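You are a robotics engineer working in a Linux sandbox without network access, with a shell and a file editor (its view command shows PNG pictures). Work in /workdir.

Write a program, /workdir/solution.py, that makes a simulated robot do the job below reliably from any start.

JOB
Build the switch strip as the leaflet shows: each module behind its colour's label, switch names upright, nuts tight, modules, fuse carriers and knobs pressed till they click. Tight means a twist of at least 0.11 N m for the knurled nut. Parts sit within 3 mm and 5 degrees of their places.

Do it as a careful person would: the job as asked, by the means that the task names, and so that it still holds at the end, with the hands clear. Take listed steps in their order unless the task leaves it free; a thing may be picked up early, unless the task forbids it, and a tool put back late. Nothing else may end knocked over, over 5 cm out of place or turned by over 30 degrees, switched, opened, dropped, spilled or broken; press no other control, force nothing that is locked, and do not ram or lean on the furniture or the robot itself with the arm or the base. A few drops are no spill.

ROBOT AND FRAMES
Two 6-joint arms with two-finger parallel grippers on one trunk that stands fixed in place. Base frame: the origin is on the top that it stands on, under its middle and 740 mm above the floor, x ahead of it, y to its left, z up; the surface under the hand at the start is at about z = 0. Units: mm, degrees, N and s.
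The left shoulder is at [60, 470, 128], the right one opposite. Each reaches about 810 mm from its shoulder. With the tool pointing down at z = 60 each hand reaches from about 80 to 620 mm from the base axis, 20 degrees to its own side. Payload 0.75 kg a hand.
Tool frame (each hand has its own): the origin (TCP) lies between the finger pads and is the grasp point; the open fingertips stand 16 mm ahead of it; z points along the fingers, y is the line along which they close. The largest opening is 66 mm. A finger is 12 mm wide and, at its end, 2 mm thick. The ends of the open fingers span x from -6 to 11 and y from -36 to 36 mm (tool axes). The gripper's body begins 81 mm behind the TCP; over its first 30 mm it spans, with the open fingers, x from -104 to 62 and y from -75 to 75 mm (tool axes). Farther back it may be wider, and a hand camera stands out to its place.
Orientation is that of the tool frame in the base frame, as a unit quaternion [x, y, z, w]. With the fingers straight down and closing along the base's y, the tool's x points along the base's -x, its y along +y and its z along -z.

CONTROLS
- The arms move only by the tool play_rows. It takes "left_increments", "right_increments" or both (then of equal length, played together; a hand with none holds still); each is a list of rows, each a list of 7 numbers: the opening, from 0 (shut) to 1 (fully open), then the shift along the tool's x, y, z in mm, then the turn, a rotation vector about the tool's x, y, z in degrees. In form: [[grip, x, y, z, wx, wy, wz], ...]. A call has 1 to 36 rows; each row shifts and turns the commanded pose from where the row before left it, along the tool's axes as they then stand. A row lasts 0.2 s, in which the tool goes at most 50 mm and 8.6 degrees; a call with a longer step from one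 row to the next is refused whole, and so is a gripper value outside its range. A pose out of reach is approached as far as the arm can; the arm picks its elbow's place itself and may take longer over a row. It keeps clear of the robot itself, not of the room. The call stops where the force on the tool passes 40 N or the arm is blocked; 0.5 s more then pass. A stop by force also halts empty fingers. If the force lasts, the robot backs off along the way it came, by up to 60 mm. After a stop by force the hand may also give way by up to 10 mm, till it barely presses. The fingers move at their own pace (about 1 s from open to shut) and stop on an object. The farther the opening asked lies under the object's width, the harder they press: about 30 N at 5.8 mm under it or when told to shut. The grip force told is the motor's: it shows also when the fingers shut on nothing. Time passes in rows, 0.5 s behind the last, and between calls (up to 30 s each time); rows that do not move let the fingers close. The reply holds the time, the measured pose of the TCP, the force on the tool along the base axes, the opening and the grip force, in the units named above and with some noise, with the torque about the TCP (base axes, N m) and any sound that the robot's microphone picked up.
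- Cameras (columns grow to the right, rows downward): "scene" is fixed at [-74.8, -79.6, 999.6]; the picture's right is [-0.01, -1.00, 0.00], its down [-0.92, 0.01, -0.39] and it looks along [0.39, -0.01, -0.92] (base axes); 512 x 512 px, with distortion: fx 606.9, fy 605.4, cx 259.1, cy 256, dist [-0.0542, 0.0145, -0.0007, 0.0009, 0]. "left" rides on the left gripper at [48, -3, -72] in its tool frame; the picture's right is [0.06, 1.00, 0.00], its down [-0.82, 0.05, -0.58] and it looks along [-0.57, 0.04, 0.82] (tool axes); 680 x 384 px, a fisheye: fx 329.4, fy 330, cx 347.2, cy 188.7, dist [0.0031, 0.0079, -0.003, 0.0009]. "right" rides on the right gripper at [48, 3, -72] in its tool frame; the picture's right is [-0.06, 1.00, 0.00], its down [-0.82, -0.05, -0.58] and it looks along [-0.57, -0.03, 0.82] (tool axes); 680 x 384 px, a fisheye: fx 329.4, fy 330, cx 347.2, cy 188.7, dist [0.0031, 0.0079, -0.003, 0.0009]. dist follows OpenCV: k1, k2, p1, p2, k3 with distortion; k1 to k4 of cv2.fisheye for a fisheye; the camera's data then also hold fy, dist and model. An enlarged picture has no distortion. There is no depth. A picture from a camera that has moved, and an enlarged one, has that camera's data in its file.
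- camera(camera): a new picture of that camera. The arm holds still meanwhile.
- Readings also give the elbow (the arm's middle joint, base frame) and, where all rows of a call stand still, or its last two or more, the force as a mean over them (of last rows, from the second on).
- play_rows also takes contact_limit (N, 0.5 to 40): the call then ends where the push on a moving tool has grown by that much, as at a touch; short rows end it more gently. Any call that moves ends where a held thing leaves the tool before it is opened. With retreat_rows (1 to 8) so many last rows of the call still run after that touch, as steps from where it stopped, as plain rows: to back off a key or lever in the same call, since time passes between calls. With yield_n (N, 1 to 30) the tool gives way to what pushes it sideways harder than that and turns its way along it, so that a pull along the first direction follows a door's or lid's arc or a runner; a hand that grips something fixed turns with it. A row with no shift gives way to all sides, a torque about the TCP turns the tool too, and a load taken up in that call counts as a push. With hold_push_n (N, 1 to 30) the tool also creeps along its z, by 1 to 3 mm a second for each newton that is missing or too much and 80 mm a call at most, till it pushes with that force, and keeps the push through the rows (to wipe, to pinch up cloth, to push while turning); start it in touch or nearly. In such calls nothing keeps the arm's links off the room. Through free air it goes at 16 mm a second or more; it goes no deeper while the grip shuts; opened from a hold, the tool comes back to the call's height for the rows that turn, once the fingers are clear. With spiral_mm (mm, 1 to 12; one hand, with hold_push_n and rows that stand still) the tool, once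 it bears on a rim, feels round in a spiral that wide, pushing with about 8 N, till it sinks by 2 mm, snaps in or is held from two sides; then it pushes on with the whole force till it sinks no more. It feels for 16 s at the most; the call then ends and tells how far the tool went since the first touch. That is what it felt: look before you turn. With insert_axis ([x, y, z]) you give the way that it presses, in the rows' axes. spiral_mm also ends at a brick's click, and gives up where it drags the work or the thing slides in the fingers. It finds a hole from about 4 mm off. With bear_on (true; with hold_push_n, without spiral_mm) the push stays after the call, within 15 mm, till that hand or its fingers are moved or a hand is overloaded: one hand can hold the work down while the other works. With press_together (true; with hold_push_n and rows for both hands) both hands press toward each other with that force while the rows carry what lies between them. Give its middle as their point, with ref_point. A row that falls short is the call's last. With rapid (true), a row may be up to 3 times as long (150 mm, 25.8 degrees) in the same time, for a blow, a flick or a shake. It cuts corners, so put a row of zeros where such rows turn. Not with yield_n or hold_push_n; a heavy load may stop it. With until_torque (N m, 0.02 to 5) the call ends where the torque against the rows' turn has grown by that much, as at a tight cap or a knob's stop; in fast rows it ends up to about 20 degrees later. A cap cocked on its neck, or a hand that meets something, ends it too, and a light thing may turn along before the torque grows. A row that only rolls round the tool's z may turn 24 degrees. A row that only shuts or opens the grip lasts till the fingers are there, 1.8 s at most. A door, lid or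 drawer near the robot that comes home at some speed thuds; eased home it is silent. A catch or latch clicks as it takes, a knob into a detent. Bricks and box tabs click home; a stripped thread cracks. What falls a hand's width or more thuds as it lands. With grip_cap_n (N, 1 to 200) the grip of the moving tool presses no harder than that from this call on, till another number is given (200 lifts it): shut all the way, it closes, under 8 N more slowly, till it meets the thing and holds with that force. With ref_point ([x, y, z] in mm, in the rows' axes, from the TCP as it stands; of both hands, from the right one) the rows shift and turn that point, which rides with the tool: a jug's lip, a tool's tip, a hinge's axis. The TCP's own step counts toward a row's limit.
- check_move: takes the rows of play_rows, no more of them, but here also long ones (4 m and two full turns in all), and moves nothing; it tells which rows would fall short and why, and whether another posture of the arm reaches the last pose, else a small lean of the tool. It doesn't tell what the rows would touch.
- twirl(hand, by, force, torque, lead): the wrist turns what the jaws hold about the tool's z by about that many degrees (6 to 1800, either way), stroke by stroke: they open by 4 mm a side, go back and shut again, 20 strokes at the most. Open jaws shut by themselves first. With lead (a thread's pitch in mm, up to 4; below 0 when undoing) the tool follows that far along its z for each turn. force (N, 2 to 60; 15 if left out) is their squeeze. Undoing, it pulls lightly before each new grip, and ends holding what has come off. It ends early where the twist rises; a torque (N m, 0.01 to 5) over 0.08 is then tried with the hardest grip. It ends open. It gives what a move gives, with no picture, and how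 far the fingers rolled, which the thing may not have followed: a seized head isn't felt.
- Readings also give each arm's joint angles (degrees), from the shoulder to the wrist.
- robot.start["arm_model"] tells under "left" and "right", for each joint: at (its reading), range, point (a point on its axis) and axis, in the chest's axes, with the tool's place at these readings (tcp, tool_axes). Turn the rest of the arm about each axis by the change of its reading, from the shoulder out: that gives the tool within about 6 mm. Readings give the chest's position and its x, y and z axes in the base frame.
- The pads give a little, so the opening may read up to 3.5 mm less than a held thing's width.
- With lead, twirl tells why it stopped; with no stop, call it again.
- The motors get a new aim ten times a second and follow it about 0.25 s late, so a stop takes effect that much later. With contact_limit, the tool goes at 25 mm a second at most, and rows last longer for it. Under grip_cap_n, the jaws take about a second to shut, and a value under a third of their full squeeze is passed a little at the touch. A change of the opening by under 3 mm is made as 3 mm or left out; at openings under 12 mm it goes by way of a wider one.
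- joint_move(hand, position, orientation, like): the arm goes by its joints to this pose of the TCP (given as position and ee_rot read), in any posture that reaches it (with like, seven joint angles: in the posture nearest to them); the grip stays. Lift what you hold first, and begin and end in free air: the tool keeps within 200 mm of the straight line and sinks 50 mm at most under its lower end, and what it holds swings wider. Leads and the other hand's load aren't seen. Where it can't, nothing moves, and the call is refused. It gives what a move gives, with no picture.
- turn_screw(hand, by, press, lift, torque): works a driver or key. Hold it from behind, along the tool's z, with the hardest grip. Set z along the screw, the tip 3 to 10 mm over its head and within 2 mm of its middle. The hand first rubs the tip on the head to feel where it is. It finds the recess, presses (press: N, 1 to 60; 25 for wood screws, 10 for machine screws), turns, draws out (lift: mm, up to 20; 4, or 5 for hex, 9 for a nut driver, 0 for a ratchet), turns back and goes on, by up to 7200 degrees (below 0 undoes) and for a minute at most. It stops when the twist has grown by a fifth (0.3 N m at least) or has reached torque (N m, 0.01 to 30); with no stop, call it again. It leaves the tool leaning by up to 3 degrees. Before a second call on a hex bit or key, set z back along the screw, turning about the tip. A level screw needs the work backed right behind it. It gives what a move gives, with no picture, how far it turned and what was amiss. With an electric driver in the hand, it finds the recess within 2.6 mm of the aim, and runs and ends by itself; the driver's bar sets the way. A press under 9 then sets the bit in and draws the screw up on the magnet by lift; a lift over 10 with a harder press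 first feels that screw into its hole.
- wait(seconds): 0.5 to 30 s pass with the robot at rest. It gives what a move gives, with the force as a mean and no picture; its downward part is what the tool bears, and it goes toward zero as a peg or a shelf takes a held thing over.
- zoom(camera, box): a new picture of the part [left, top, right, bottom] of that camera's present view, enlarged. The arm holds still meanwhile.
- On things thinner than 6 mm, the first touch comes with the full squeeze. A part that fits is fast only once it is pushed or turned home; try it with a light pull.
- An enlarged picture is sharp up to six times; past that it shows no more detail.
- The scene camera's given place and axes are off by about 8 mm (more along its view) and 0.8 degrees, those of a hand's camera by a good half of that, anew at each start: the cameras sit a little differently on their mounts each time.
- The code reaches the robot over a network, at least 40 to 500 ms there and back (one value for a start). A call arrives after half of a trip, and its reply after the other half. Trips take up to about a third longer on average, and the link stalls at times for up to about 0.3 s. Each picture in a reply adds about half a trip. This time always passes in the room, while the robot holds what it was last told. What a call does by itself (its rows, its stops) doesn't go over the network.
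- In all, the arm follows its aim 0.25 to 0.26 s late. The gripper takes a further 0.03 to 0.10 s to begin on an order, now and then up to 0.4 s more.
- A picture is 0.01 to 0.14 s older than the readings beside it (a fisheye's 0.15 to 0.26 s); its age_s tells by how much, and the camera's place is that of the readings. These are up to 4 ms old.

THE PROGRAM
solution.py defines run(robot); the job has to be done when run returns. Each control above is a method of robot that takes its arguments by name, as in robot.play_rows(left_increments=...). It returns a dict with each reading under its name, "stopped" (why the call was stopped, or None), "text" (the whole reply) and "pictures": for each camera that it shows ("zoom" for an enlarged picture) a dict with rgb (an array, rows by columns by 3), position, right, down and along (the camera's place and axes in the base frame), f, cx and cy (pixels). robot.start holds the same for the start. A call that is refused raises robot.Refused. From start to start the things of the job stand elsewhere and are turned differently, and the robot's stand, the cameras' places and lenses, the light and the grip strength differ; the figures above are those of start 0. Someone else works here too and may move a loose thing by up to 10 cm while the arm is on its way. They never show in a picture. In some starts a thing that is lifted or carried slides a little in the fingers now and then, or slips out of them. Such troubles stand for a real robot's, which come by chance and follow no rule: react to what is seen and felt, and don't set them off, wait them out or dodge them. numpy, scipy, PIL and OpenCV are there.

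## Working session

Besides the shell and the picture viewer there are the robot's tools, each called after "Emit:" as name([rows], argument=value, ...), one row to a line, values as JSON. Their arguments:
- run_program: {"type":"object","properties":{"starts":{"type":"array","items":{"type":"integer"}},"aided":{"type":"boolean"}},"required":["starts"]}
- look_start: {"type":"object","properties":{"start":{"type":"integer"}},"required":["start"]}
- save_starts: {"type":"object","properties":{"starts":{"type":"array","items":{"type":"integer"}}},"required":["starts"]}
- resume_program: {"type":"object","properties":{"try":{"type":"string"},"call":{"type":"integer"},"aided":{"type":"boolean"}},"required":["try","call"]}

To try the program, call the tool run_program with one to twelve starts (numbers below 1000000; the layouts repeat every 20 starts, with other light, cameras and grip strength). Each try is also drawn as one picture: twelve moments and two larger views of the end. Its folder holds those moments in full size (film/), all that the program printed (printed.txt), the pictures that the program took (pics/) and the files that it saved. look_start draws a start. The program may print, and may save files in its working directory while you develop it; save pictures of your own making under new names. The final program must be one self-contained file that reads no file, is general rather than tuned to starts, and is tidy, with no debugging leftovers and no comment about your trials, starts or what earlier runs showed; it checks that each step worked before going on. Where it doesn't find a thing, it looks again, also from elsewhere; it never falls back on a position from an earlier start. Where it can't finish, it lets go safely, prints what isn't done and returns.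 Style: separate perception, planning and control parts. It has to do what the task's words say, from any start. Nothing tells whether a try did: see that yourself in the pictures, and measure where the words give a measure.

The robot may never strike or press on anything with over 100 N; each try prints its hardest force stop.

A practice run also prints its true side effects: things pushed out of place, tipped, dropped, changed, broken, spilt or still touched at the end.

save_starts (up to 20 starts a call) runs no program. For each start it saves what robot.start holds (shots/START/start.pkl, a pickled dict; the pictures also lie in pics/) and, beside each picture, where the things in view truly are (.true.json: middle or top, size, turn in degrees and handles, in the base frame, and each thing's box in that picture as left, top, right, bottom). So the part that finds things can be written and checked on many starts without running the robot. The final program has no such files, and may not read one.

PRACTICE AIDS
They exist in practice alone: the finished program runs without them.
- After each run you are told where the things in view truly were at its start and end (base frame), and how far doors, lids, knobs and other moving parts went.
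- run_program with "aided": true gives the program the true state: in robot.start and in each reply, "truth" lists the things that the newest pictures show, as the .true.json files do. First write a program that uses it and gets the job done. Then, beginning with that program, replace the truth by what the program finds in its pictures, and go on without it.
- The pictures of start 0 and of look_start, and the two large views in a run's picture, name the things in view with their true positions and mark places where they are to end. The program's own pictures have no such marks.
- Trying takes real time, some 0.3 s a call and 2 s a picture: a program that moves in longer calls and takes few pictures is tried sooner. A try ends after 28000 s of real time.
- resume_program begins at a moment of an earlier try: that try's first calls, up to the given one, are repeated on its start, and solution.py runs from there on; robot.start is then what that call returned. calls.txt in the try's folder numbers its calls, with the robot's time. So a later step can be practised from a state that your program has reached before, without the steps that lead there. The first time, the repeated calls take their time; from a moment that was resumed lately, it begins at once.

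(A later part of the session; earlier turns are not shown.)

```bash
cd /workdir && sed -n 331,640p src/c_perception.py
```

```text
    xs, ys = np.meshgrid(xs, ys)
    return view.sample(view.image, view.pixels(apply(seen, np.stack([xs, ys, np.full_like(xs, z)], -1))))


def name_side(view, seen):
    """Above 0 if the name on a switch's rocker lies on its -y half."""
    def strokes(side):
        patch = lettering(view, seen, np.arange(-5.2, 5.3, 0.4), side * np.arange(4, 10.6, 0.5), 39.2)
        return np.abs(patch[:, 2:] - patch[:, :-2]).mean() + np.abs(patch[2:] - patch[:-2]).mean() + 0.3
    return np.log(strokes(-1) / strokes(1))


def is_rated(view, seen, z):
    """Between -1 and 1: whether the end of a carrier at height z bears its rating in white."""
    patch = lettering(view, seen, np.arange(-3.6, 3.7, 0.15), np.arange(-3, 3.01, 0.15), z)
    ground, white = np.percentile(patch.min(2), (25, 95))
    return np.clip(((white - ground) / (np.percentile(patch.max(2), 25) + 1) - 0.25) / 0.15, -1, 1)


def rating_side(view, seen):
    """Above 0 if a carrier's rating reads upright.

    A rating ends in an A, which leaves the upper right corner of the lettering emptier than the lower left.
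    """
    xs, ys = np.arange(-4.8, 4.81, 0.15), np.arange(-3, 3.01, 0.15)
    patch = lettering(view, seen, xs, ys, 27.4).min(2)
    ground, white = np.percentile(patch, (35, 95))
    ink = np.clip((patch - ground) / (white - ground + 1) - 0.4, 0, None) + 1e-9
    spans = [np.interp((0.02, 0.98), profile.cumsum() / profile.sum(), axis)
             for profile, axis in ((ink.sum(0), xs), (ink.sum(1), ys))]
    u, v = np.meshgrid(*((axis - span.mean()) for axis, span in zip((xs, ys), spans)))
    corners = [np.exp(-((side * u - np.ptp(spans[0]) / 2) ** 2 / 0.6 + (side * v - np.ptp(spans[1]) / 3) ** 2 / 1.0))
               for side in (-1, 1)]
    return np.log(((ink * corners[0]).sum() + 1) / ((ink * corners[1]).sum() + 1))


def read_thing(view, kind, guess, reaches):
    """Fits a kind to the picture, starting from a pose at rest, and weighs its edges, colours and lettering."""
    spread = (AT_REST @ np.abs(guess[:3, :3])).ravel()
    match = view.fit(kind.shape, inverse(view.camera) @ guess, spread, reaches)
    if kind is KNOB and upright(guess) and 0.2 < match.support < 0.9:
        # Its chamfer shows two rings close together, and one side may have caught the wrong one.
        jolts = pose(position=rings((1.2, 0), sides=6))
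        match = max(match, *(view.fit(kind.shape, match.seen @ jolt, spread, (3, 2, 2)) for jolt in jolts),
                    key=lambda one: one.support)
    paint, casing = (view.colours(kind.shape, match.seen, probes) for probes in (kind.paint, kind.casing))
    place, merit, side = view.camera @ match.seen, match.merit * kind.shape.spacing, 1
    if kind is CARRIER:
        for end, way in ((27.4, 1), (0, -1)):
            sight = inverse(match.seen)[:3, 3] - end * Z
            if way * sight[2] > 0.25 * norm(sight):
                rated = is_rated(view, match.seen, end)
                merit += 10 * max(rated, 0) + 30 * (way * rated - 1)
        side = rating_side(view, match.seen)
    elif kind is SWITCH and upright(place):
        side = name_side(view, match.seen)
    elif place[2, 2] < -0.9:
        # Parts seldom stand on their heads, and a knob looks much the same either way up.
        merit -= 25
    scores = {}
    for colour in kind.colours:
        own = colour_misfit(paint, colour)
        body = colour_misfit(casing, "white") if len(kind.casing) else own
        scores[colour] = merit + 8 * (3 - own) + 8 * (3 - body)
    return Reading(kind, place if side > 0 else place @ HALF_TURN, match.support, scores)


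def find_things(view):
    """The things that a picture shows on the table, each as its readings, the best one first."""
    peaks = [(score, outline, place) for outline in OUTLINES for score, place in outline.peaks(view)]
    back, candidates = inverse(view.camera), []
    for _, outline, place in sorted(peaks, key=lambda peak: (0.2 - peak[0]) * peak[1].girth ** 0.5):
        middle = apply(place, Z * outline.height / 2)
        if any(found[0].support > 0.7 and found[0].score > 1.2 * outline.girth
               and norm(found[0].middle - middle) < max(found[0].kind.size) / 2 for found in candidates):
            continue
        if view.shows(apply(back @ place, outline.rim)).mean() < 0.7 or not view.shows(apply(back, middle[None])):
            continue
        reach = int(np.clip(2.5 * view.focal / apply(back, middle)[2], 4, 12))
        readings = []
        for kind, rest in outline.rests:
            readings.append(read_thing(view, kind, place @ rest, (reach, reach // 2 + 1, 3, 2)))
            if readings[0].support < 0.25:
                break
        candidates.append(sorted(readings, key=lambda reading: -reading.score))
    things = []
    for readings in sorted(candidates, key=lambda readings: -readings[0].score):
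        best = readings[0]
        if best.credible and not any(covers(view, other[0], best) for other in things):
            things.append(readings)
    return things


def covers(view, reading, other):
    """Whether two readings claim the same part of a picture."""
    def hull(one):
        pixels = view.pixels(apply(inverse(view.camera) @ one.pose, one.kind.shape.corners))
        return cv2.convexHull(pixels.astype(np.float32))
    hulls = hull(reading), hull(other)
    return cv2.intersectConvexConvex(*hulls)[0] > 0.4 * min(map(cv2.contourArea, hulls))


def scan_views(views, shape, trials, blur, most):
    """The sum over pictures of how well a shape lines up with them at each of some like poses."""
    return sum(view.scan(shape, inverse(view.camera) @ trials[0], inverse(view.camera) @ trials, blur, most)
               for view in views)


def read_in_space(views, kind, place):
    """Fits a kind that may lie at any height and tilt to several pictures at once."""
    chance = np.random.default_rng(0)
    for size, blur in ((1.0, 4.5), (0.6, 2.5), (0.3, 2.5)):
        jolts = chance.normal(size=(500, 6)) * (2, 2, 2, 6, 6, 6) * MM_AND_DEG * np.linspace(0, size, 500)[:, None]
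        trials = place @ pose(turn(jolts[:, 3:]), jolts[:, :3] + Z * kind.size[2] / 2) @ shift(z=-kind.size[2] / 2)
        place = trials[scan_views(views, kind.shape, trials, blur, 150).argmax()]
    for reach in (9, 7, 5, 4, 4):
        matches = [view.fit(kind.shape, inverse(view.camera) @ place, (4, 4, 4, 6, 6, 6), (reach,)) for view in views]
        pull = sum(match.information @ offset(place, view.camera @ match.seen) for view, match in zip(views, matches))
        place = nudge(place, np.linalg.solve(sum(match.information for match in matches), pull))
    readings = [read_thing(view, kind, place, (5, 3, 2)) for view in views]
    if sum(reading.pose[:3, 1] @ place[:3, 1] for reading in readings) < 0:
        place = place @ HALF_TURN
    scores = {colour: np.mean([reading.scores[colour] for reading in readings]) for colour in kind.colours}
    return Reading(kind, place, np.mean([reading.support for reading in readings]), scores, perched=True)


def find_perched(views, kind, colour, guesses):
    """Readings of a part that lies on or against something, the best first. guesses: poses, stacked by attitude."""
    def likeness(view):
        values = view.linear.reshape(-1, 3)
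        misfits = colour_misfits(np.c_[values / view.white / 0.75, values.max(1) > 0.94],
                                 "white" if len(kind.casing) else colour)
        return (1 - misfits / 9).astype(np.float32).reshape(view.blocked.shape)

    maps, peaks = [likeness(view) for view in views], []
    inner = block(*0.6 * kind.size[:2], 0.2 * kind.size[2], 0.8 * kind.size[2])
    for trials in guesses:
        scores = sum(view.sample(like, view.pixels(apply(inverse(view.camera) @ trials, inner))).mean(1)
                     for view, like in zip(views, maps)) * 0.4
        chosen = (-scores).argsort()[:len(scores) // 4 + 1]
        trials, scores = trials[chosen], scores[chosen] + scan_views(views, kind.shape, trials[chosen], 4.5, 80)
        peaks += [(scores[k], trials[k]) for k in best_apart(scores, trials[:, :2, 3] / 15, 2)]
    scores, poses = map(np.array, zip(*peaks))
    places = np.c_[poses[:, :3, 3] / 5, poses[:, :3, 2] * 4, np.abs(poses[:, :3, 0]) * 4 * (not kind.is_round)]
    readings = [read_in_space(views, kind, poses[k]) for k in best_apart(scores, places, 40)]
    return sorted((one for one in readings if one.support > 0.58 and one.scores[colour] > 32),
                  key=lambda one: -one.scores[colour])


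def white_of(view, strip):
    """What white looks like to a camera, judged by the frame's grey top."""
    probes = np.array(top_probes(np.arange(-140, 141, 10), (-24.5, 24.5), FRAME_TOP))
    grey = np.median(view.colours(FRAME, inverse(view.camera) @ strip, probes)[:, :3] * view.white, 0)
    return grey / grey[1] / FRAME_TINT


def read_labels(views, strip):
    """The pocket behind each colour's label. Where a label is hidden or unclear the leaflet decides."""
    misfits = 2.0 - 2.0 * np.eye(len(POCKETS))
    for column, x in enumerate(POCKETS):
        probes = np.array([(x + dx, -28.1, 23, 0, -1, 0) for dx in (-8, -3, 3, 8)])
        samples = np.vstack([view.colours(FRAME, inverse(view.camera) @ strip, probes) for view in views])
        misfits[:, column] += [colour_misfit(samples, colour) for colour in LEAFLET_COLOURS]
    return {LEAFLET_COLOURS[row]: POCKETS[column] for row, column in zip(*linear_sum_assignment(misfits))}


def relocate(view, kind, place, reach=10):
    """Reads a thing anew that is expected to rest within reach of a pose."""
    steps = np.arange(-reach, reach + 0.1)
    moves = np.array(list(itertools.product(steps, steps, (0,) if kind.is_round else (-6, -3, 0, 3, 6))))
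    trials = pose(about(Z, moves[:, 2]) @ place[:3, :3], place[:3, 3] + moves * (1, 1, 0))
    back = inverse(view.camera)
    scores = view.scan(kind.shape, back @ place, back @ trials, 3)
    best = max((read_thing(view, kind, trials[k], (10, 7, 5, 3, 2, 2))
                for k in best_apart(scores, moves / (3, 3, 9), 3)), key=lambda reading: reading.support)
    if best.pose[:3, 1] @ place[:3, 1] < 0:
        best.pose = best.pose @ HALF_TURN
    return best


def find_held(view, kind, tool, held):
    """Fits a part that the fingers hold, expected at pose held in the tool frame."""
    def merit(match):
        # From so close, a tilt looks much like a shift: of two good fits the one nearer to held is the likelier.
        slid = offset(back @ PINCH, match.seen @ inverse(held) @ PINCH) / MM_AND_DEG
        return match.support - 0.01 * norm(slid / (1, 0.5, 2, 0.5, give, 0.5))

    back, give = inverse(view.camera) @ tool, 3 if kind is FASCIA else 1
    moves = np.array(list(itertools.product(np.arange(-6, 6.1, 0.5), (-0.7, 0, 0.7), np.arange(-3, 9.1, 0.75),
                                            np.arange(-6 * give, 6.1 * give, 2))))
    trials = back @ PINCH @ pose(about(Y, moves[:, 3]), moves[:, :3]) @ inverse(PINCH) @ held
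    scores = view.scan(kind.shape, back @ held, trials, 2.5) - 0.01 / give * norm(moves / (1, 1, 2, 1))
    return max((view.fit(kind.shape, trials[k], (2, 2, 2, 3, 3, 3), (8, 6, 4, 3, 2, 2))
                for k in best_apart(scores, moves / (1, 1, 1.5, 3), 6)), key=merit)


def find_seated(view, seat, place):
    """The pose of the part that sits in or on a seat, or None if there is none."""
    kind, heights = seat.kind, np.arange(-1, seat.clear + 2, 0.5)[:, None]
    trials = inverse(view.camera) @ place @ pose(position=heights * Z)
    scores = view.scan(kind.crown, trials[0], trials, 2.5)
    match = max((view.fit(kind.crown, trials[k], (1, 1, 2, 3, 3, 2), (6, 4, 3, 2, 2))
                 for k in best_apart(scores, heights / 4, 4)), key=lambda one: one.support)
    misfit = colour_misfit(view.colours(kind.shape, match.seen, kind.paint[kind.paint[:, 5] > 0]), seat.colour)
    trace('seated', view, kind, view.camera @ match.seen, f'{match.support:.2f} {misfit:.1f}', offset(place, view.camera @ match.seen) / U)
    # An empty holder and the bare frame have much the outline of what goes there, but not its colour.
    return view.camera @ match.seen if match.support > 0.5 and (misfit < 3 or kind not in (CARRIER, FASCIA)) else None


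@dataclass(eq=False)
class Thing:
    """A loose thing on the table: the ways to read it, the best first, and whether that is from a close look."""
    readings: list
    checked: bool = False

    @property
    def middle(self):
        return self.readings[0].middle

    def read_as(self, seat):
        return next((one for one in self.readings if one.kind is seat.kind and seat.colour in one.scores), None)


class World:
    """What is known of the table."""

    STRIP = (Solid(block(304, 56, 0, FRAME_TOP)), Solid(block(346, 24, 0, 8)))
    ROBOT = [Solid(rings((radius, 0), (radius, height), sides=12) + (x, y, 0))
             for x, y, radius, height in ((0, 0, 54, 70), (0, 0, 32, 900), (60, -470, 113, 22), (60, -470, 62, 150),
                                          (60, 470, 113, 22), (60, 470, 62, 150))]
    SAME_PLACE = 22

    def __init__(self):
        self.strip = self.leaflet = None
        self.things, self.seats = [], []

    def fixtures(self):
        """The strip with the parts that are in it, and the robot's post and feet."""
        fitted = [solid.placed(self.strip @ seat.place @ shift(z=seat.height))
                  for seat in self.seats if seat.filled for solid in seat.kind.shape.solids]
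        return [solid.placed(self.strip) for solid in self.STRIP] + fitted + self.ROBOT

    def blockers(self, fascia=True):
        """The large things, whose edges are not to be taken for those of small parts."""
        large = self.fixtures() + [solid.placed(self.leaflet) for solid in LEAFLET.solids if self.leaflet is not None]
        large += [thing.readings[0].solid for thing in self.things if fascia and thing.readings[0].kind is FASCIA]
        return [solid.grown(1.5) for solid in large]

    def near(self, point, small=True):
        things = [thing for thing in self.things if (thing.readings[0].kind is not FASCIA) == small]
        nearest = min(things, key=lambda thing: norm(thing.middle - point), default=None)
        return nearest if nearest and norm(nearest.middle - point) < self.SAME_PLACE else None

    def accounts_for(self, point):
        """Whether a part is already known to be at a point."""
        fitted = [seat.kind.middle(self.strip @ seat.place) for seat in self.seats if seat.filled]
        return any(norm(middle - point) < 9 for middle in fitted + [thing.middle for thing in self.things])

    def screens(self, eye, thing):
        """What hides some of a thing on the bare table from a point."""
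        if thing.readings[0].perched:
            return []
        solids = self.fixtures() + [other.readings[0].solid for other in self.things if other is not thing]
        rays = apply(thing.readings[0].pose, thing.readings[0].kind.skin) - eye
        return [solid.grown(1.0) for solid in solids if solid.crossed(eye, rays).any()]

    def expect(self, reading, place):
        """Notes where a thing that has left the fingers should now lie."""
        self.things.append(Thing([Reading(reading.kind, place, reading.support, reading.scores)]))

    def absorb(self, found, anew=None):
        """Takes in what a picture shows. What a close look has told is kept."""
        for readings in found:
            known = self.near(readings[0].middle)
            if known is None:
                self.things.append(Thing(readings))
            elif known is anew or not known.checked and readings[0].score > known.readings[0].score:
                known.readings = readings

    def review(self, view, anew=None):
        """Forgets the small things that a picture ought to show but does not, and takes in the others."""
        found = find_things(view)
        for thing in list(self.things):
            kind, place = thing.readings[0].kind, thing.readings[0].pose
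            seen = any(norm(readings[0].middle - thing.middle) < 8 for readings in found)
            if seen or kind is FASCIA or thing.readings[0].perched:
                continue
            if thing is anew or view.shows(apply(inverse(view.camera) @ place, kind.skin)).mean() > 0.9:
                again = sorted((read_thing(view, one.kind, one.pose, (12, 8, 5, 3, 2)) for one in thing.readings),
                               key=lambda one: -one.score)
                if again[0].credible and not any(covers(view, readings[0], again[0]) for readings in found):
                    found.append(again)
                else:
                    self.things.remove(thing)
        self.absorb(found, anew)

    def thing_for(self, seat):
        """The thing that goes to a seat when all are shared out among the empty seats, or None."""
        def doubt(thing, empty):
            reading, best = thing.read_as(empty), thing.readings[0]
            if reading is None:
                return 1000
            return best.score - reading.scores[empty.colour] + 40 * max(0.85 - best.support, 0)

        empties = [other for other in self.seats if not other.filled]
        doubts = [[doubt(thing, empty) for thing in self.things] + [45] * len(empties) for empty in empties]
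        chosen = linear_sum_assignment(doubts)[1][empties.index(seat)]
        return self.things[chosen] if chosen < len(self.things) else None
```

```bash
cd /workdir && cat src/d_arm.py src/g_job.py src/dev.py
```

```text
# ======================================================================================================
# The arm's model
# ======================================================================================================

JOINTS = [0, 1, 3, 4, 5, 6]


class Kinematics:
    """Waist, shoulder, elbow and a three-axis wrist. Angles count about +z or +y of the upright arm."""

    def __init__(self, model, chest):
        points = np.array(model["point"])[JOINTS]
        axes = np.array(model["axis"])[JOINTS]
        side = np.sign(axes[0, 2])
        self.signs = np.array([side, 1, 1, side, 1, side])
        self.limits = np.sort(np.array(model["range"])[JOINTS] * self.signs[:, None], axis=1) * DEG
        self.shoulder = points[1] + np.round(chest)
        angles = self.angles(model["at"])
        upper = (points[2] - points[1]) @ turn(Z * angles[0]) @ turn(Y * angles[1])
        self.upper = upper * (1, 0, 1)
        self.forearm = norm(points[4] - points[2])
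        self.hand = norm(np.array(model["tcp"]) - points[4])

    def angles(self, reading):
        return np.array(reading)[JOINTS] * self.signs * DEG

    def chain(self, angles):
        """Tool pose, and a point on each joint's axis with that axis. Takes a stack of postures too."""
        angles = np.asarray(angles)
        rotation = np.eye(3)
        point = np.broadcast_to(self.shoulder, angles.shape[:-1] + (3,))
        links = (0 * Z, self.upper, 0 * Z, self.forearm * Z, 0 * Z, self.hand * Z)
        points, axes = [], []
        for joint, (axis, link) in enumerate(zip((Z, Y, Y, Z, Y, Z), links)):
            rotation = rotation @ turn(angles[..., joint, None] * axis)
            points.append(point)
            axes.append(rotation @ axis)
            point = point + rotation @ link
        return pose(rotation, point), np.stack(points, -2), np.stack(axes, -2)

    def forward(self, angles):
        return self.chain(angles)[0]

    def backward(self, tool):
        """The elbow-up posture for a tool pose, or a stack of them; NaN where it is out of reach."""
        x, y, z = np.moveaxis(tool[..., :3, 3] - self.hand * tool[..., :3, 2] - self.shoulder, -1, 0)
        radius, upper = np.hypot(x, y), norm(self.upper)
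        span, crook = np.hypot(radius, z), np.arctan2(self.upper[0], self.upper[2])
        cosine = (span ** 2 - upper ** 2 - self.forearm ** 2) / (2 * upper * self.forearm)
        bend = np.arccos(np.clip(cosine, -1, 1))
        lean = np.arctan2(radius, z) - np.arctan2(self.forearm * np.sin(bend), upper + self.forearm * np.cos(bend))
        waist = np.arctan2(y, x)
        forearm = turn(np.multiply.outer(waist, Z)) @ turn(np.multiply.outer(lean + bend, Y))
        wrist = np.swapaxes(forearm, -1, -2) @ tool[..., :3, :3]
        angles = np.stack([waist, lean - crook, bend + crook,
                           np.arctan2(wrist[..., 1, 2], wrist[..., 0, 2]),
                           np.arccos(np.clip(wrist[..., 2, 2], -1, 1)),
                           np.arctan2(wrist[..., 2, 1], -wrist[..., 2, 0])], -1)
        return np.where(cosine[..., None] < 1, angles, np.nan)


class ArmModel:
    """Where an arm and its camera truly are for given motor angles."""

    # Prior spread of the unknowns: zero error of each joint, shift and turn of the arm's foot and of the camera.
    SPREAD = np.r_[np.array([1.2, 0.5, 0.5, 3, 3, 3]) * DEG, 3, 3, 2, np.array([0.4, 0.4, 0.01]) * DEG,
                   4, 4, 7, np.full(3, 0.35 * DEG)]

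    def __init__(self, kinematics, stated_mount):
        self.kinematics = kinematics
        self.stated_mount = stated_mount
        self.errors = np.zeros(len(self.SPREAD))

    @property
    def mount(self):
        """Pose of the camera in the tool frame."""
        return nudge(self.stated_mount, self.errors[12:])

    @property
    def foot(self):
        """Carries poses of the arm as it is read to where they truly are."""
        shoulder = shift(*self.kinematics.shoulder)
        return nudge(shoulder, self.errors[6:12]) @ inverse(shoulder)

    def tool(self, motors):
        return self.foot @ self.kinematics.forward(motors + self.errors[:6])

    def motors(self, tool):
        """Motor angles that put the tool at a pose, or at each of a stack; NaN where none do."""
        return self.kinematics.backward(inverse(self.foot) @ tool) - self.errors[:6]


class Calibration:
    """Least-squares estimate of both arms' errors and the frame's place from sightings of the frame."""

    PLACE_SPREAD = np.r_[100, 100, 0.01, 0.001 * DEG, 0.001 * DEG, 20 * DEG]
    ARM_NOISE = np.r_[0.2, 0.2, 0.2, np.full(3, 0.06 * DEG)]

    def __init__(self, models):
        self.models = list(models)
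        self.level_guess = None
        self.place_error = np.zeros(6)
        self.sightings = []

    @property
    def frame(self):
        return nudge(self.level_guess, self.place_error)

    def add_frame(self, model, motors, match):
        """match: the frame as fitted in a picture taken at these motor angles."""
        if self.level_guess is None:
            seen = model.tool(motors) @ model.mount @ match.seen
            self.level_guess = pose(about(Z, heading(seen)), (*seen[:2, 3], 0))
        carry = self._carry(inverse(match.seen))
        covariance = np.linalg.inv(match.information) + carry @ np.diag(self.ARM_NOISE ** 2) @ carry.T
        self.sightings.append((model, motors, match.seen, np.linalg.inv(covariance)))
        self._solve()

    @staticmethod
    def _carry(frame):
        """Turns a small motion given in the axes of frame into one in the axes that frame is given in."""
        rotation, position = frame[:3, :3], frame[:3, 3]
        return np.block([[rotation, np.cross(position, rotation.T).T], [np.zeros((3, 3)), rotation]])

    def _solve(self):
        size = len(ArmModel.SPREAD)
        prior = np.diag(np.concatenate([ArmModel.SPREAD] * len(self.models) + [self.PLACE_SPREAD]) ** -2.0)
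        for _ in range(3):
            values = np.concatenate([model.errors for model in self.models] + [self.place_error])
            normal, gradient = prior.copy(), -prior @ values
            for model, slopes, error, weight in self._equations():
                jacobian = np.zeros((6, len(values)))
                first = self.models.index(model) * size
                jacobian[:, first:first + size] = slopes
                jacobian[:, -6:] = -np.eye(6)
                weight = weight / max(1.0, np.sqrt(error @ weight @ error) / 5)
                normal += jacobian.T @ weight @ jacobian
                gradient += jacobian.T @ weight @ error
            values += np.linalg.solve(normal, gradient)
            for k, model in enumerate(self.models):
                model.errors = values[k * size:(k + 1) * size]
            self.place_error = values[-6:]

    def _equations(self):
        for model, motors, seen, weight in self.sightings:
            tool, points, axes = model.kinematics.chain(motors + model.errors[:6])
            back = inverse(tool @ model.mount @ seen)
            slopes = np.c_[self._carry(back) @ np.c_[np.cross(points, axes), axes].T,
                           self._carry(back @ shift(*model.kinematics.shoulder)), self._carry(inverse(seen))]
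            yield model, slopes, offset(model.foot @ inverse(back), self.frame), weight


# ======================================================================================================
# The job
# ======================================================================================================

class Job:
    """Fills the seats in the leaflet's order. One that keeps giving trouble waits for the rest of its step."""

    TRIES, ROUNDS = 3, 3

    def __init__(self, robot):
        self.world = World()
        self.traffic = Traffic(robot, self.world)
        self.lookout = Lookout(self.world, self.traffic)
        self.fitter = Fitter(self.world, self.traffic)
        self.steps = []
        self.last_seen = {}     # for each seat: where its part was last known to be
        self.fitting = {}       # for each seat: the move by which its part was brought to it
        self.shunned = []       # moves that have just failed

    def find(self, seat):
        """The thing for a seat, as a close look shows it."""
        world = self.world
        while (thing := world.thing_for(seat)) and not thing.checked:
            self.last_seen[seat] = thing.middle
            self.lookout.inspect(thing)
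        if thing is None:
            log('search', seat)
            self.lookout.search(seat, self.last_seen.get(seat, world.strip[:3, 3]))
            thing = world.thing_for(seat)
        if thing is None:
            raise Interrupted("it is nowhere to be seen")
        reading = thing.read_as(seat)
        thing.readings.sort(key=lambda one: one is not reading)
        return thing

    def plan(self, seat, thing):
        """The next move with a thing, or None. Neighbours that seem to be in its way get a close look first."""
        world = self.world
        while thing in world.things:
            move = plan_move(self.traffic.arms, Terrain(world, thing), seat.kind, thing.readings[0].pose,
                             world.strip @ seat.place, self.shunned)
            doubtful = [other for other in world.things
                        if not other.checked and norm(other.middle - thing.middle) < (70 if move else 150)]
            if not doubtful:
                return move
            self.lookout.inspect(doubtful[0])
        raise Interrupted("it is no longer where it was")

    def fill(self, seat):
        """Brings a part into its seat, by way of the table if it has to be stood up, turned or passed on."""
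        for _ in range(7):
            thing = self.find(seat)
            move = self.plan(seat, thing)
            thing.checked = False
            self.last_seen[seat] = thing.middle
            if move is None:
                self.fitter.shove(thing)
                continue
            say(f'== {seat} {"fit" if move.is_final else "stage"} {move.cost:.1f}', move.arm, thing.middle, move.target[:3, 3], 'pitch %.0f' % (np.arccos(np.clip(-(move.source @ move.grasp.tool)[2, 2], -1, 1)) / DEG))
            self.shunned.append(move)
            self.fitter.take(move, thing, seat.colour)
            if move.is_final:
                self.fitting[seat] = move
                self.fitter.fit(move, seat)
            else:
                self.fitter.put_down(move.arm, move.target)
            self.shunned.clear()
            if seat.filled:
                return
        raise Interrupted("it does not come to stand as it should")

    def take_stock(self, seat):
        """Sees whether a seat's part is in it, and takes out one that sits too high."""
        move, place = self.fitting[seat], self.lookout.look_into(seat)
        seat.height = None if place is None else max(offset(move.target, place)[2], 0)
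        if seat.filled and seat.height > seat.lodged + 1.5:
            self.fitter.take_out(move, seat)

    def fasten(self, seat):
        """Presses a part till it clicks, tightens a nut, or sees that the fascia lies flat."""
        if seat.kind is FASCIA:
            self.take_stock(seat)
            if not seat.filled:
                raise Interrupted("it does not lie flat")
        elif seat.kind is NUT:
            if not self.fitter.tighten(seat):
                raise Interrupted("it does not come tight")
        elif not self.fitter.press_home(self.fitting[seat], seat):
            # Only the right part, the right way up, clicks: this one needs another look.
            self.fitter.take_out(self.fitting[seat], seat)
            raise Interrupted("it does not click")
        seat.fast, seat.height = True, 0.0

    def complete(self, seat):
        if seat in self.fitting:
            self.take_stock(seat)
        if not seat.filled:
            self.fill(seat)
        self.fasten(seat)

    def recover(self):
        for arm in list(self.traffic.out):
            for _ in range(4):
                with contextlib.suppress(Interrupted):
                    self.fitter.recover(arm)
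                    break

    def attempt(self, seat):
        for arm in self.traffic.arms:
            arm.sounds = ""
        try:
            self.complete(seat)
        except Interrupted as reason:
            print(f"{seat}: {reason}")
            log('!!!!', seat, reason)
            self.recover()

    def survey(self):
        for _ in range(3):
            try:
                return self.lookout.open_up()
            except Interrupted as reason:
                print(f"survey: {reason}")
                self.recover()
        return []

    def build(self):
        self.steps = self.steps or self.survey()
        for step in self.steps[:LAST_STEP]:
            for seat in step * self.ROUNDS:
                for _ in range(self.TRIES):
                    if not seat.fast:
                        checkpoint(self)
                        self.attempt(seat)
            if not all(seat.fast for seat in step):
                break
        checkpoint(self)

    def finish(self):
        """Parks both arms with open hands and tells what is left to do."""
        for arm in self.traffic.arms:
            with contextlib.suppress(Interrupted):
                self.traffic.park(arm)
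        left = [str(seat) for step in self.steps for seat in step if not seat.fast] if self.steps else ["everything"]
        print("Not done: " + ", ".join(left) if left else "The switch strip is built.")


def run(robot):
    job = Job(robot)
    restore(job)
    job.build()
    job.finish()


# ---- development logging
import pickle, time, traceback, os
np.set_printoptions(precision=1, suppress=True, linewidth=170)
U = np.array([1, 1, 1, DEG, DEG, DEG])
LOG, NOTES, TEXT = [], [], []
RESUME = open('/workdir/resume.txt').read().split() if os.path.exists('/workdir/resume.txt') else None
LAST_STEP = int(RESUME[2]) if RESUME and len(RESUME) > 2 else 6
BASE = int(RESUME[1]) if RESUME else 0
class Logged:
    def __init__(self, robot):
        self._r = robot; self.start = robot.start; self.Refused = robot.Refused
        if RESUME:
            self.start = {**pickle.load(open(f'/workdir/runs/{RESUME[0]}/log.pkl', 'rb'))[0][0][2], **{k: v for k, v in robot.start.items() if k not in ('pictures', 'arm_model')}}
            self.first = pickle.load(open(f'/workdir/runs/{RESUME[0]}/log.pkl', 'rb'))[0][0][2]
        LOG.append(('start', None, self.first if RESUME else robot.start))
    def __getattr__(self, name):
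        f = getattr(self._r, name)
        def call(**kw):
            try:
                r = f(**kw)
            except self.Refused as e:
                LOG.append((name, kw, dict(refused=str(e)))); raise
            lite = dict(r); lite['pictures'] = {c: {k: v for k, v in p.items() if k != 'rgb'} for c, p in r['pictures'].items()}
            LOG.append((name, kw, lite))
            return r
        return call
def note(*a): NOTES.append((len(LOG) - 1,) + a)
def log(*a): TEXT.append(f'{BASE + len(LOG) - 1:4d} ' + ' '.join(map(str, a)))
def say(tag, arm, *a):
    r = arm.reply; t = [l[:200] for l in r['text'].split('\n') if not l.startswith(('heard', 'left_', 'right_', 'right joints', 'left joints', 'chest', 'clock', 'stopped', 'truth'))]
    log(tag, arm.side[0], *a, 'F', arm.force, 'op', arm.opening, (r.get('stopped') or '')[:90], r.get('heard') or '', *t)
def trace(tag, view, kind, place, *a):
    log(tag, *a); note(tag, kind.name, view.camera, place)
    im = np.clip(view.image, 0, 255).astype(np.uint8)[:, :, ::-1].copy()
    for p in view.edge_points(kind.shape, inverse(view.camera) @ place)[1]: cv2.circle(im, (int(p[0] * 16), int(p[1] * 16)), 16, (255, 0, 255), -1, cv2.LINE_AA, 4)
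    cv2.imwrite(f'o{BASE + len(LOG) - 1:04d}_{tag}.jpg', im)
KINDS = {k.name: k for k in SMALL_KINDS + (FASCIA,)}
def checkpoint(job):
    w = job.world
    note('state', BASE + len(LOG) - 1, dict(strip=w.strip, leaflet=w.leaflet, filled=[(s.height, s.fast) for s in w.seats], out=[a.side for a in job.traffic.out],
         things=[[(r.kind.name, r.pose, r.support, r.scores, r.perched) for r in t.readings] for t in w.things],
         arms={a.side: (a.model.errors.copy(), a.model.stated_mount, a.white, a.lead.copy(), a.grip) for a in job.traffic.arms}))
    log('checkpoint')
def load_state(job, s):
    w = job.world; w.strip, w.leaflet = s['strip'], s['leaflet']
    job.steps = leaflet_steps(dict(zip(LEAFLET_COLOURS, POCKETS))); w.seats = sum(job.steps, [])
    for seat, f in zip(w.seats, s['filled']): seat.height, seat.fast = f if isinstance(f, tuple) else (0.0 if f else None, f)
    w.things = [Thing([Reading(KINDS[r[0]], *r[1:]) for r in t]) for t in s['things']]
    job.traffic.out = {a for a in job.traffic.arms if a.side in s['out']}
    for a in job.traffic.arms: a.model.errors, a.model.stated_mount, a.white, a.lead, a.grip = s['arms'][a.side]
def restore(job):
    if RESUME:
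        load_state(job, [n[3] for n in pickle.load(open(f'/workdir/runs/{RESUME[0]}/log.pkl', 'rb'))[1] if n[1] == 'state' and n[2] <= BASE][-1])
_run = run
def run(robot):
    t = time.process_time()
    try:
        _run(Logged(robot))
    except Exception:
        print(traceback.format_exc()[-700:])
    pickle.dump((LOG, NOTES), open('log.pkl', 'wb'))
    open('text.txt', 'w').write('\n'.join(TEXT) + '\n')
    print('cpu %.0f' % (time.process_time() - t))
```

```bash
cd /workdir && cat src/e_plan.py
```

```text
# ======================================================================================================
# Planning
# ======================================================================================================

FULL_OPENING = 66.0
PLAY = 9.0          # how much wider than a part the fingers open to pass it
SHOVE_OPENING = 4.0
STAGING_COST = 3.0
SWERVE = np.array([15, 8, 12, 20, 12, 40]) * DEG


def hand_body():
    """Points on the gripper's body, its two cameras and the wrist, in the tool frame."""
    rail, camera = block(70, 154, -125, -81, x=-5), block(38, 50, -120, -66, x=47)
    back_camera = np.r_[block(0.1, 46, -125, -94, x=-104), block(0.1, 46, -150, -81, x=-40)]
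    return np.vstack([skin(part, 15) for part in (rail, camera, back_camera, rings((45, -230), (45, -125), sides=8))])


HAND_BODY = hand_body()
FINGER = np.vstack([skin(piece.corners, spacing) for piece, spacing in zip(finger(1, 0), (4, 12))])


def finger_points(opening):
    spread = FINGER + Y * opening / 2
    return np.vstack([spread, spread * (1, -1, 1)])


class Terrain:
    """The height of all that a hand must keep clear of, mapped with a tight, a roomy and a wide margin."""

    CORNER, SIZE = np.array([-250, -850]), (1150, 1700)

    def __init__(self, world, without=None):
        if world.leaflet is None:
            bodies = [block(2000, 2000, 0, 70), *self.tent(pose(about(Z, -90), (420, 0, 0)), 800)]
            bodies += [solid.corners for solid in World.ROBOT]
        else:
            bodies = self.tent(world.leaflet, 216) + [solid.corners for solid in world.fixtures()]
            readings = [thing.readings[0] for thing in world.things if thing is not without]
            bodies += [apply(one.pose, solid.corners) for one in readings for solid in one.kind.shape.solids]
        bodies.sort(key=lambda corners: corners[:, 2].max())
        self.tight, self.roomy, self.wide = (self._draw(bodies, margin) for margin in (1, 8, 22))
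        # Someone may have moved a part to anywhere, so a long way passes over the whole table as over a part.
        self.cruise = np.maximum(self.roomy, 40)

    @staticmethod
    def tent(place, half_width):
        """The standing leaflet as a stack of slabs."""
        return [apply(place, block(2 * half_width, 242 - 0.86 * z, z, z + 10, y=115 + 0.057 * z))
                for z in range(0, 270, 10)]

    def _draw(self, bodies, margin):
        heights = np.zeros(self.SIZE, np.float32)
        for corners in bodies:
            outline = cv2.convexHull((corners[:, 1::-1] - self.CORNER[::-1]).round().astype(np.int32))
            cv2.fillConvexPoly(heights, outline, float(corners[:, 2].max()))
            cv2.polylines(heights, [outline], True, float(corners[:, 2].max()), 2 * margin)
        return heights

    def under(self, heights, points):
        cells = np.clip((points[..., :2] - self.CORNER + 0.5).astype(int), 0, np.array(self.SIZE) - 1)
        return heights[cells[..., 0], cells[..., 1]]

    def clearance(self, heights, frames, points):
        """For each of a stack of frames, the least height above the map of points that ride with it."""
        least = [np.zeros(0)]
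        for first in range(0, len(frames), 500):
            placed = apply(frames[first:first + 500].astype(np.float32), points.astype(np.float32))
            least.append((placed[..., 2] - self.under(heights, placed)).min(1))
        return np.concatenate(least)

    def perches(self, kind, centre, reach):
        """For each attitude of a part, its poses when it is let down onto what stands round a point."""
        steps = np.arange(-reach, reach + 1, 2.5)
        spots = centre + np.array(list(itertools.product(steps, steps, (0,))))
        spots = np.vstack([centre, spots[self.under(self.wide, spots) > 0]])
        core = kind.skin[::2] - 3 * np.sign(kind.skin[::2].round() - Z * kind.size[2] / 2)
        rolls = [about(Y, roll) for roll in np.arange(0, 181, 22.5)]
        if not kind.is_round:
            rolls += [about(X, roll) for roll in np.arange(22.5, 180, 22.5)]
            rolls += [about(Y, 90) @ about(Z, roll) for roll in (22.5, 45, 67.5, 112.5, 135, 157.5)]
        for roll, yaw in itertools.product(rolls, range(0, 360, 12)):
            poses = pose(about(Z, yaw) @ roll, spots) @ shift(z=-kind.size[2] / 2)
            poses[:, 2, 3] -= self.clearance(self.tight, poses, core) - 3
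            yield np.vstack([shift(z=-sunk) @ poses for sunk in (0, 5, 10, 15, 20)])

    def headroom(self, tools, load=None, cruising=False):
        """Clearance of a travelling hand, whatever its opening, with its load."""
        points = [HAND_BODY, finger_points(FULL_OPENING)[::3], finger_points(20)[::3]] + ([load.points] if load else [])
        return self.clearance(self.cruise if cruising else self.roomy, tools, np.vstack(points))


@dataclass(eq=False)
class Grasp:
    tool: np.ndarray    # the tool's pose in the part's frame
    width: float
    fits: bool          # whether the part can go into its seat when it is held like this

    def holds(self, opening):
        return -4.5 < opening - self.width < 2.5


@dataclass(eq=False)
class Load:
    """A part in a hand."""
    kind: Kind
    grasp: Grasp
    held: np.ndarray    # the part's pose in the tool frame
    reading: Reading    # how it was found on the table

    @property
    def points(self):
        return apply(self.held, self.kind.skin)


@dataclass(eq=False)
class Move:
    """Take a part from its source with an arm and a grasp, and bring it to a target: its seat, or the table."""
    arm: "Arm"
    grasp: Grasp
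    source: np.ndarray
    target: np.ndarray
    is_final: bool
    cost: float


def grasps_of(kind):
    """Pinches across the part's length or width, at every pitch about the closing line."""
    grasps = []
    for yaw, pitch in itertools.product((0, 90, 180, 270), np.arange(-180, 180, 7.5)):
        lengthwise, height = yaw % 180 == 0, kind.collar if pitch == 0 else kind.waist
        width = kind.size[1] if lengthwise else kind.size[0]
        if kind is FASCIA and not lengthwise:
            # Through two windows, round the bars on either side of the middle one.
            width, height = 37.4, 8
            if abs(pitch) > 25:
                continue
        # A nut is held on the wrist's axis, to be turned about it.
        pinch = shift(z=PINCH[2, 3]) if kind is NUT and pitch == 0 else PINCH
        tool = pose(about(Z, yaw) @ about(Y, pitch) @ DOWN, Z * height) @ inverse(pinch)
        grasps.append(Grasp(tool, width, pitch == 0 and (lengthwise or kind.is_round)))
    return grasps


def alike(kind, place, named=False):
    """The poses that cannot be told from a part's pose; a name on it, if that counts, leaves just one."""
    yaws = np.arange(0, 360, 15) if kind.is_round else (0,) if named else (0, 180)
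    return place @ pose(about(Z, yaws))


def strain(motors):
    """How close postures come to a joint's end, a stretched elbow or a straight wrist; inf if too close."""
    low, high = np.array([-160, -75, 27, -165, 20, -165]), np.array([160, 66, 165, 165, 113, 165])
    room = np.minimum(motors / DEG - low, high - motors / DEG)
    cost = (np.maximum(1 - room / (20, 10, 35, 20, 15, 20), 0) ** 2) @ (1.5, 1.5, 8, 1.5, 1.5, 1.5)
    return np.where((room > 0).all(-1), cost, np.inf)


def hold_costs(arm, terrain, grasps, places):
    """How awkward it is for an arm to hold a part, for each grasp (rows) at each place (columns)."""
    costs = np.full((len(grasps), len(places)), np.inf)
    holds = np.array([grasp.tool for grasp in grasps])
    pointing, closing = (holds[:, :3, axis] @ places[:, 2, :3].T for axis in (2, 1))
    rows, columns = np.nonzero((pointing < -0.48) & (np.abs(closing) < 0.35))
    if len(rows) == 0:
        return costs
    tools = places[columns] @ holds[rows]
    cost = strain(arm.model.motors(tools)) + 1.5 * (1 + tools[:, 2, 2]) + 12 * tools[:, 2, 1] ** 2
    cost += 0.5 * strain(arm.model.motors(shift(z=45) @ tools))
    alive = np.isfinite(cost)
    room = terrain.clearance(terrain.roomy, tools[alive], HAND_BODY)
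    cost[alive] += np.where(room > 7, np.maximum(1 - room / 25, 0), np.inf)
    alive = np.isfinite(cost)
    above, fingers = shift(z=70) @ tools[alive], finger_points(FULL_OPENING)[::5]
    cost[alive] += np.where(terrain.clearance(terrain.roomy, above, fingers) > 10, 0, np.inf)
    # A hold that only just fits is lost as soon as the part lies a little differently.
    cost[alive] += 1.5 * (terrain.clearance(terrain.wide, above, np.vstack([HAND_BODY[::2], fingers])) < 0)
    widths = np.array([grasp.width for grasp in grasps])[rows]
    for width in set(widths):
        chosen = np.isfinite(cost) & (widths == width)
        points = finger_points(width + PLAY)
        cost[chosen] += np.where(terrain.clearance(terrain.tight, tools[chosen], points) > 0.4, 0, np.inf)
        cost[chosen] += terrain.clearance(terrain.roomy, tools[chosen], points) < 0.4
    costs[rows, columns] = cost
    return costs


def staging_places(terrain, kind, source):
    """Free places on the table where a part can be put down: upright or as it lies, and also on any side
    if it is upside down or askew."""
    lying = kind.fallen(source)[:3, :3]
    rests, spacing = [np.eye(3)] + [lying] * (not upright(lying)), 45
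    if kind is not FASCIA and (lying[2, 2] < -0.9 or lying[2] @ source[2, :3] < 0.98):
        rests, spacing = rests + [about(axis, 90) for axis in (X, -X, Y, -Y)], 80
    near = source[:2, 3] + np.array(list(itertools.product(range(-50, 51, spacing // 2 + 3), repeat=2)))
    spots = np.vstack([near, list(itertools.product(range(90, 500, spacing), range(-450, 451, spacing)))])
    spots = pose(position=np.c_[spots, np.zeros(len(spots))])
    yaws = heading(source) + np.array([-10, -5, 0, 5, 10]) if kind is FASCIA else np.arange(0, 360, 30)
    rests = pose(about(Z, yaws))[:, None] @ np.array([kind.resting(rest) for rest in rests])
    places = (spots[:, None] @ rests.reshape(-1, 4, 4)).reshape(-1, 4, 4)
    shadow = (kind.skin - kind.size * Z / 2) * (1 + 10 / kind.size.max()) + kind.size * Z / 2
    return places[~terrain.under(terrain.roomy, apply(places, shadow)).any(1)]


def plan_move(arms, terrain, kind, source, seat, shunned=()):
    """The first move on the cheapest way to a seat, or None. Moves by way of the table stand the part up, turn it
    or pass it on."""
    grasps = grasps_of(kind)
    sources = alike(kind, source, named=True)[:6]
    goals = alike(kind, seat, named=kind in (SWITCH, CARRIER))

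    def table(holds, places):
        """Costs of the chosen holds (arms by grasps) at places."""
        costs = np.full(holds.shape + (len(places),), np.inf)
        for arm, chosen, rows in zip(arms, holds, costs):
            if chosen.any():
                rows[chosen] = hold_costs(arm, terrain, list(itertools.compress(grasps, chosen)), places)
        return costs

    def cheapest(ends, targets, is_final):
        totals = first + ends.min(2)
        side, index = np.unravel_index(totals.argmin(), totals.shape)
        return Move(arms[side], grasps[index], sources[taking[side, index].argmin()],
                    targets[ends[side, index].argmin()], is_final, totals.min())

    every = np.ones((len(arms), len(grasps)), bool)
    taking = table(every, sources)
    first = taking.min(2) + [[2.0 * sum(move.arm is arm and np.allclose(move.grasp.tool, grasp.tool, atol=0.2)
                                        for move in shunned) for grasp in grasps] for arm in arms]
    ends = table(every & [grasp.fits for grasp in grasps], goals)
    if np.isinf(ends).all():
        raise Interrupted("something is in the way at its seat")
    if np.isinf(first).all():
        return None
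    best = cheapest(ends, goals, True)
    places = staging_places(terrain, kind, source)
    detour = STAGING_COST + 0.002 * norm(places[:, :3, 3] - source[:3, 3])
    for depth in (1, 2, 3):
        if best.cost < STAGING_COST * depth + 1.5 or len(places) == 0:
            break
        onward = ends.min(2)
        resting = (table(np.isfinite(onward), places) + onward[..., None]).min((0, 1)) + detour
        useful = places[np.isfinite(resting)]
        if len(useful) == 0:
            break
        ends = table(np.isfinite(first), useful) + resting[np.isfinite(resting)]
        best = min(best, cheapest(ends, useful, False), key=lambda move: move.cost)
        if best.cost > STAGING_COST * (depth + 1) + 1.5:
            ends = table(every, useful) + resting[np.isfinite(resting)]
    return best if np.isfinite(best.cost) else None


def plan_shove(arms, terrain, reading):
    """An arm and its tool's poses at both ends of a level push that brings a thing into the open, or None."""
    points, fingers = apply(reading.pose, reading.kind.skin), finger_points(SHOVE_OPENING + 4)
    grasps, pushes, efforts = grasps_of(reading.kind), [], []
    for angle, length in itertools.product(range(0, 360, 15), (25, 40, 60, 85)):
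        way, across = about(Z, angle).T[:2]
        slide = pose(position=np.linspace(0, length, 16)[:, None] * way)
        if (terrain.clearance(terrain.tight, slide[3:], points).min() < -2
                or terrain.under(terrain.roomy, apply(slide[-1], points)).any()):
            continue
        landing = reading.kind.fallen(slide[-1] @ reading.pose)
        onward = min(hold_costs(arm, terrain, grasps, landing[None]).min() for arm in arms)
        for aside, yaw in itertools.product((0, -4, 4, -8, 8), (0, 180)):
            ahead = points[np.abs((points - reading.middle) @ across - aside) < 14]
            tip = reading.middle * (1, 1, 0) + way * (((ahead - reading.middle) @ way).min() - 9) + across * aside
            tools = slide @ pose(about(Z, angle) @ about(Y, -10) @ about(Z, yaw) @ DOWN, tip) @ inverse(PINCH)
            height = 4 + max(-terrain.clearance(terrain.tight, tools, fingers).min(), points[:, 2].min())
            if height < ahead[:, 2].max() - 4:
                pushes.append(shift(z=height) @ tools[[0, -1]])
                efforts.append(onward + 0.03 * length + 0.15 * abs(aside) + 0.1 * height)
    if not pushes:
        return None
    bare, ends = Grasp(np.eye(4), SHOVE_OPENING - PLAY, False), np.reshape(pushes, (-1, 4, 4))
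    costs = np.array([hold_costs(arm, terrain, [bare], ends).reshape(-1, 2).sum(1) + efforts for arm in arms])
    side, index = np.unravel_index(costs.argmin(), costs.shape)
    return (arms[side], *pushes[index]) if np.isfinite(costs.min()) else None


def plan_put_back(arm, terrain):
    """A free place on the table for the part in a hand, to lie as it lay before."""
    load = arm.load
    places = staging_places(terrain, load.kind, load.reading.pose)
    costs = hold_costs(arm, terrain, [load.grasp], places)[0] + 0.004 * norm(places[:, :3, 3] - load.reading.middle)
    return places[costs.argmin()] if np.isfinite(costs).any() else load.reading.pose


def plan_strokes(arms, terrain, place):
    """The arm that turns a nut best, the tool's pose where a stroke begins, and the last joint's angle at its end."""
    tool = place @ next(grasp.tool for grasp in grasps_of(NUT) if grasp.fits)
    arm = min(arms, key=lambda one: np.nan_to_num(strain(one.model.motors(tool) * (1, 1, 1, 1, 1, 0))))
    postures = np.tile(arm.model.motors(tool), (31, 1))
    postures[:, 5] = np.linspace(-150, 150, 31) * DEG
    free = terrain.clearance(terrain.roomy, arm.model.tool(postures), HAND_BODY) > 10
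    stroke = max(np.split(postures, np.flatnonzero(~free)), key=len)[1:]
    return arm, arm.model.tool(stroke[0]), stroke[-1, 5]


def plan_look(arm, terrain, aim, distance, yaw=None, lean=(18, 0), yaw_scale=30):
    """Cost and posture for looking at a point from a distance, along a line that the fingers leave free.

    The tool is turned about as far as yaw and lean (about its y and x) say; a lean of 18 looks straight down.
    """
    yaws = np.arange(-180, 180, 15) if yaw is None else yaw + np.arange(-60, 61, 15)
    options = np.array(list(itertools.product(yaws, range(-30, 31, 10), range(-30, 31, 10), (0, -25, 35))), float)
    rotations = (about(Z, options[:, 0]) @ DOWN @ about(Y, lean[0] + options[:, 1]) @ about(X, lean[1] + options[:, 2]))
    mount = arm.model.mount
    rays = rotations @ mount[:3, :3] @ (0, -0.31, 0.95)
    tools = pose(rotations, aim - rays * (distance + options[:, 3:]) - rotations @ mount[:3, 3])
    postures = arm.model.motors(tools)
    options[:, 0] = 0 if yaw is None else options[:, 0] - yaw
    costs = strain(postures) + norm(options / (yaw_scale, 8, 8, 40)) + 0.15 * np.abs(postures - arm.motors).sum(1)
    costs[np.isnan(costs) | (rays[:, 2] > -0.7)] = np.inf
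    alive = np.isfinite(costs)
    costs[alive] += np.where(terrain.headroom(tools[alive]) > 22, 0, np.inf)
    return costs.min(), postures[costs.argmin()]


def plan_rise(arm, terrain, tool, room=18):
    """The pose straight above a tool pose from which the hand is free to travel."""
    tools = pose(position=np.arange(15, 130, 5)[:, None] * Z) @ tool
    tools = tools[arm.model.motors(tools)[:, 2] > 24 * DEG]
    return tools[np.minimum(terrain.headroom(tools, arm.load), room).argmax()] if len(tools) else tool


def plan_sidestep(arm, terrain, tool):
    """The nearest pose at the height of a tool pose that is clear of anything tall beside it."""
    tools = pose(position=rings(*((radius, 0) for radius in (0, 12, 24, 40)), sides=8)) @ tool
    free = (terrain.headroom(tools, arm.load) > 5) & (arm.model.motors(tools)[:, 2] > 20 * DEG)
    return tools[free.argmax()]


def plan_route(arm, terrain, goal):
    """Postures to pass on the way to a goal, or None. The arm is raised as far as it has to be,
    and tucked in or swerved aside if that is not enough."""
    def room(*postures, cruising=False):
        path = np.vstack([np.linspace(a, b, int(np.abs(b - a).max() / (1.5 * DEG)) + 2)
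                          for a, b in zip(postures, postures[1:])])
        return terrain.headroom(arm.model.tool(path), arm.load, cruising).min()

    def raised(end):
        """Postures above one end of the way, as far up as the hand gets freely, with their effort."""
        least, found = min(room(end, end) - 3, 8), []
        for lift in (0, 5, 7.5, 10, 17, 28):
            swung = end - np.eye(6)[1] * lift * DEG
            straight = arm.model.motors(shift(z=7 * lift) @ arm.model.tool(end))
            if swung[1] > -95 * DEG and room(end, swung) >= least:
                found.append((lift, swung))
            elif np.isfinite(strain(straight)) and room(end, straight) >= least:
                found.append((lift, straight))
        return found

    start = arm.motors
    if np.abs(goal - start).max() < 12 * DEG and room(start, goal) > min(min(room(start, start), room(goal, goal)) - 2, 15):
        return [goal]
    tucked = [np.r_[posture[0], np.array([-15, 95, 0, 90, 0]) * DEG] for posture in (start, goal)]
    highs = list(itertools.product(raised(start), raised(goal)))
    options = [(first + last + extra, [high, *middle, higher]) for (first, high), (last, higher) in highs
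               for extra, middle in ((0, []), (30, tucked[:1]), (30, tucked[1:]), (50, tucked))]
    chance = np.random.default_rng(0)
    for (first, high), (last, higher) in highs * (150 // len(highs)):
        via = high + (higher - high) * chance.choice((0, 0.5, 1)) + chance.normal(size=6) * SWERVE
        if min(first, last) > 0 and np.isfinite(strain(via)):
            options.append((200, [high, via, higher]))
    best = (-np.inf, None)
    for effort, postures in sorted(options, key=lambda option: option[0]):
        if best[0] > (28 if effort < 200 else 12):
            break
        best = max(best, (room(*postures, cruising=True), postures), key=lambda option: option[0])
    return best[1] + [goal] if best[0] > 5 else None
```

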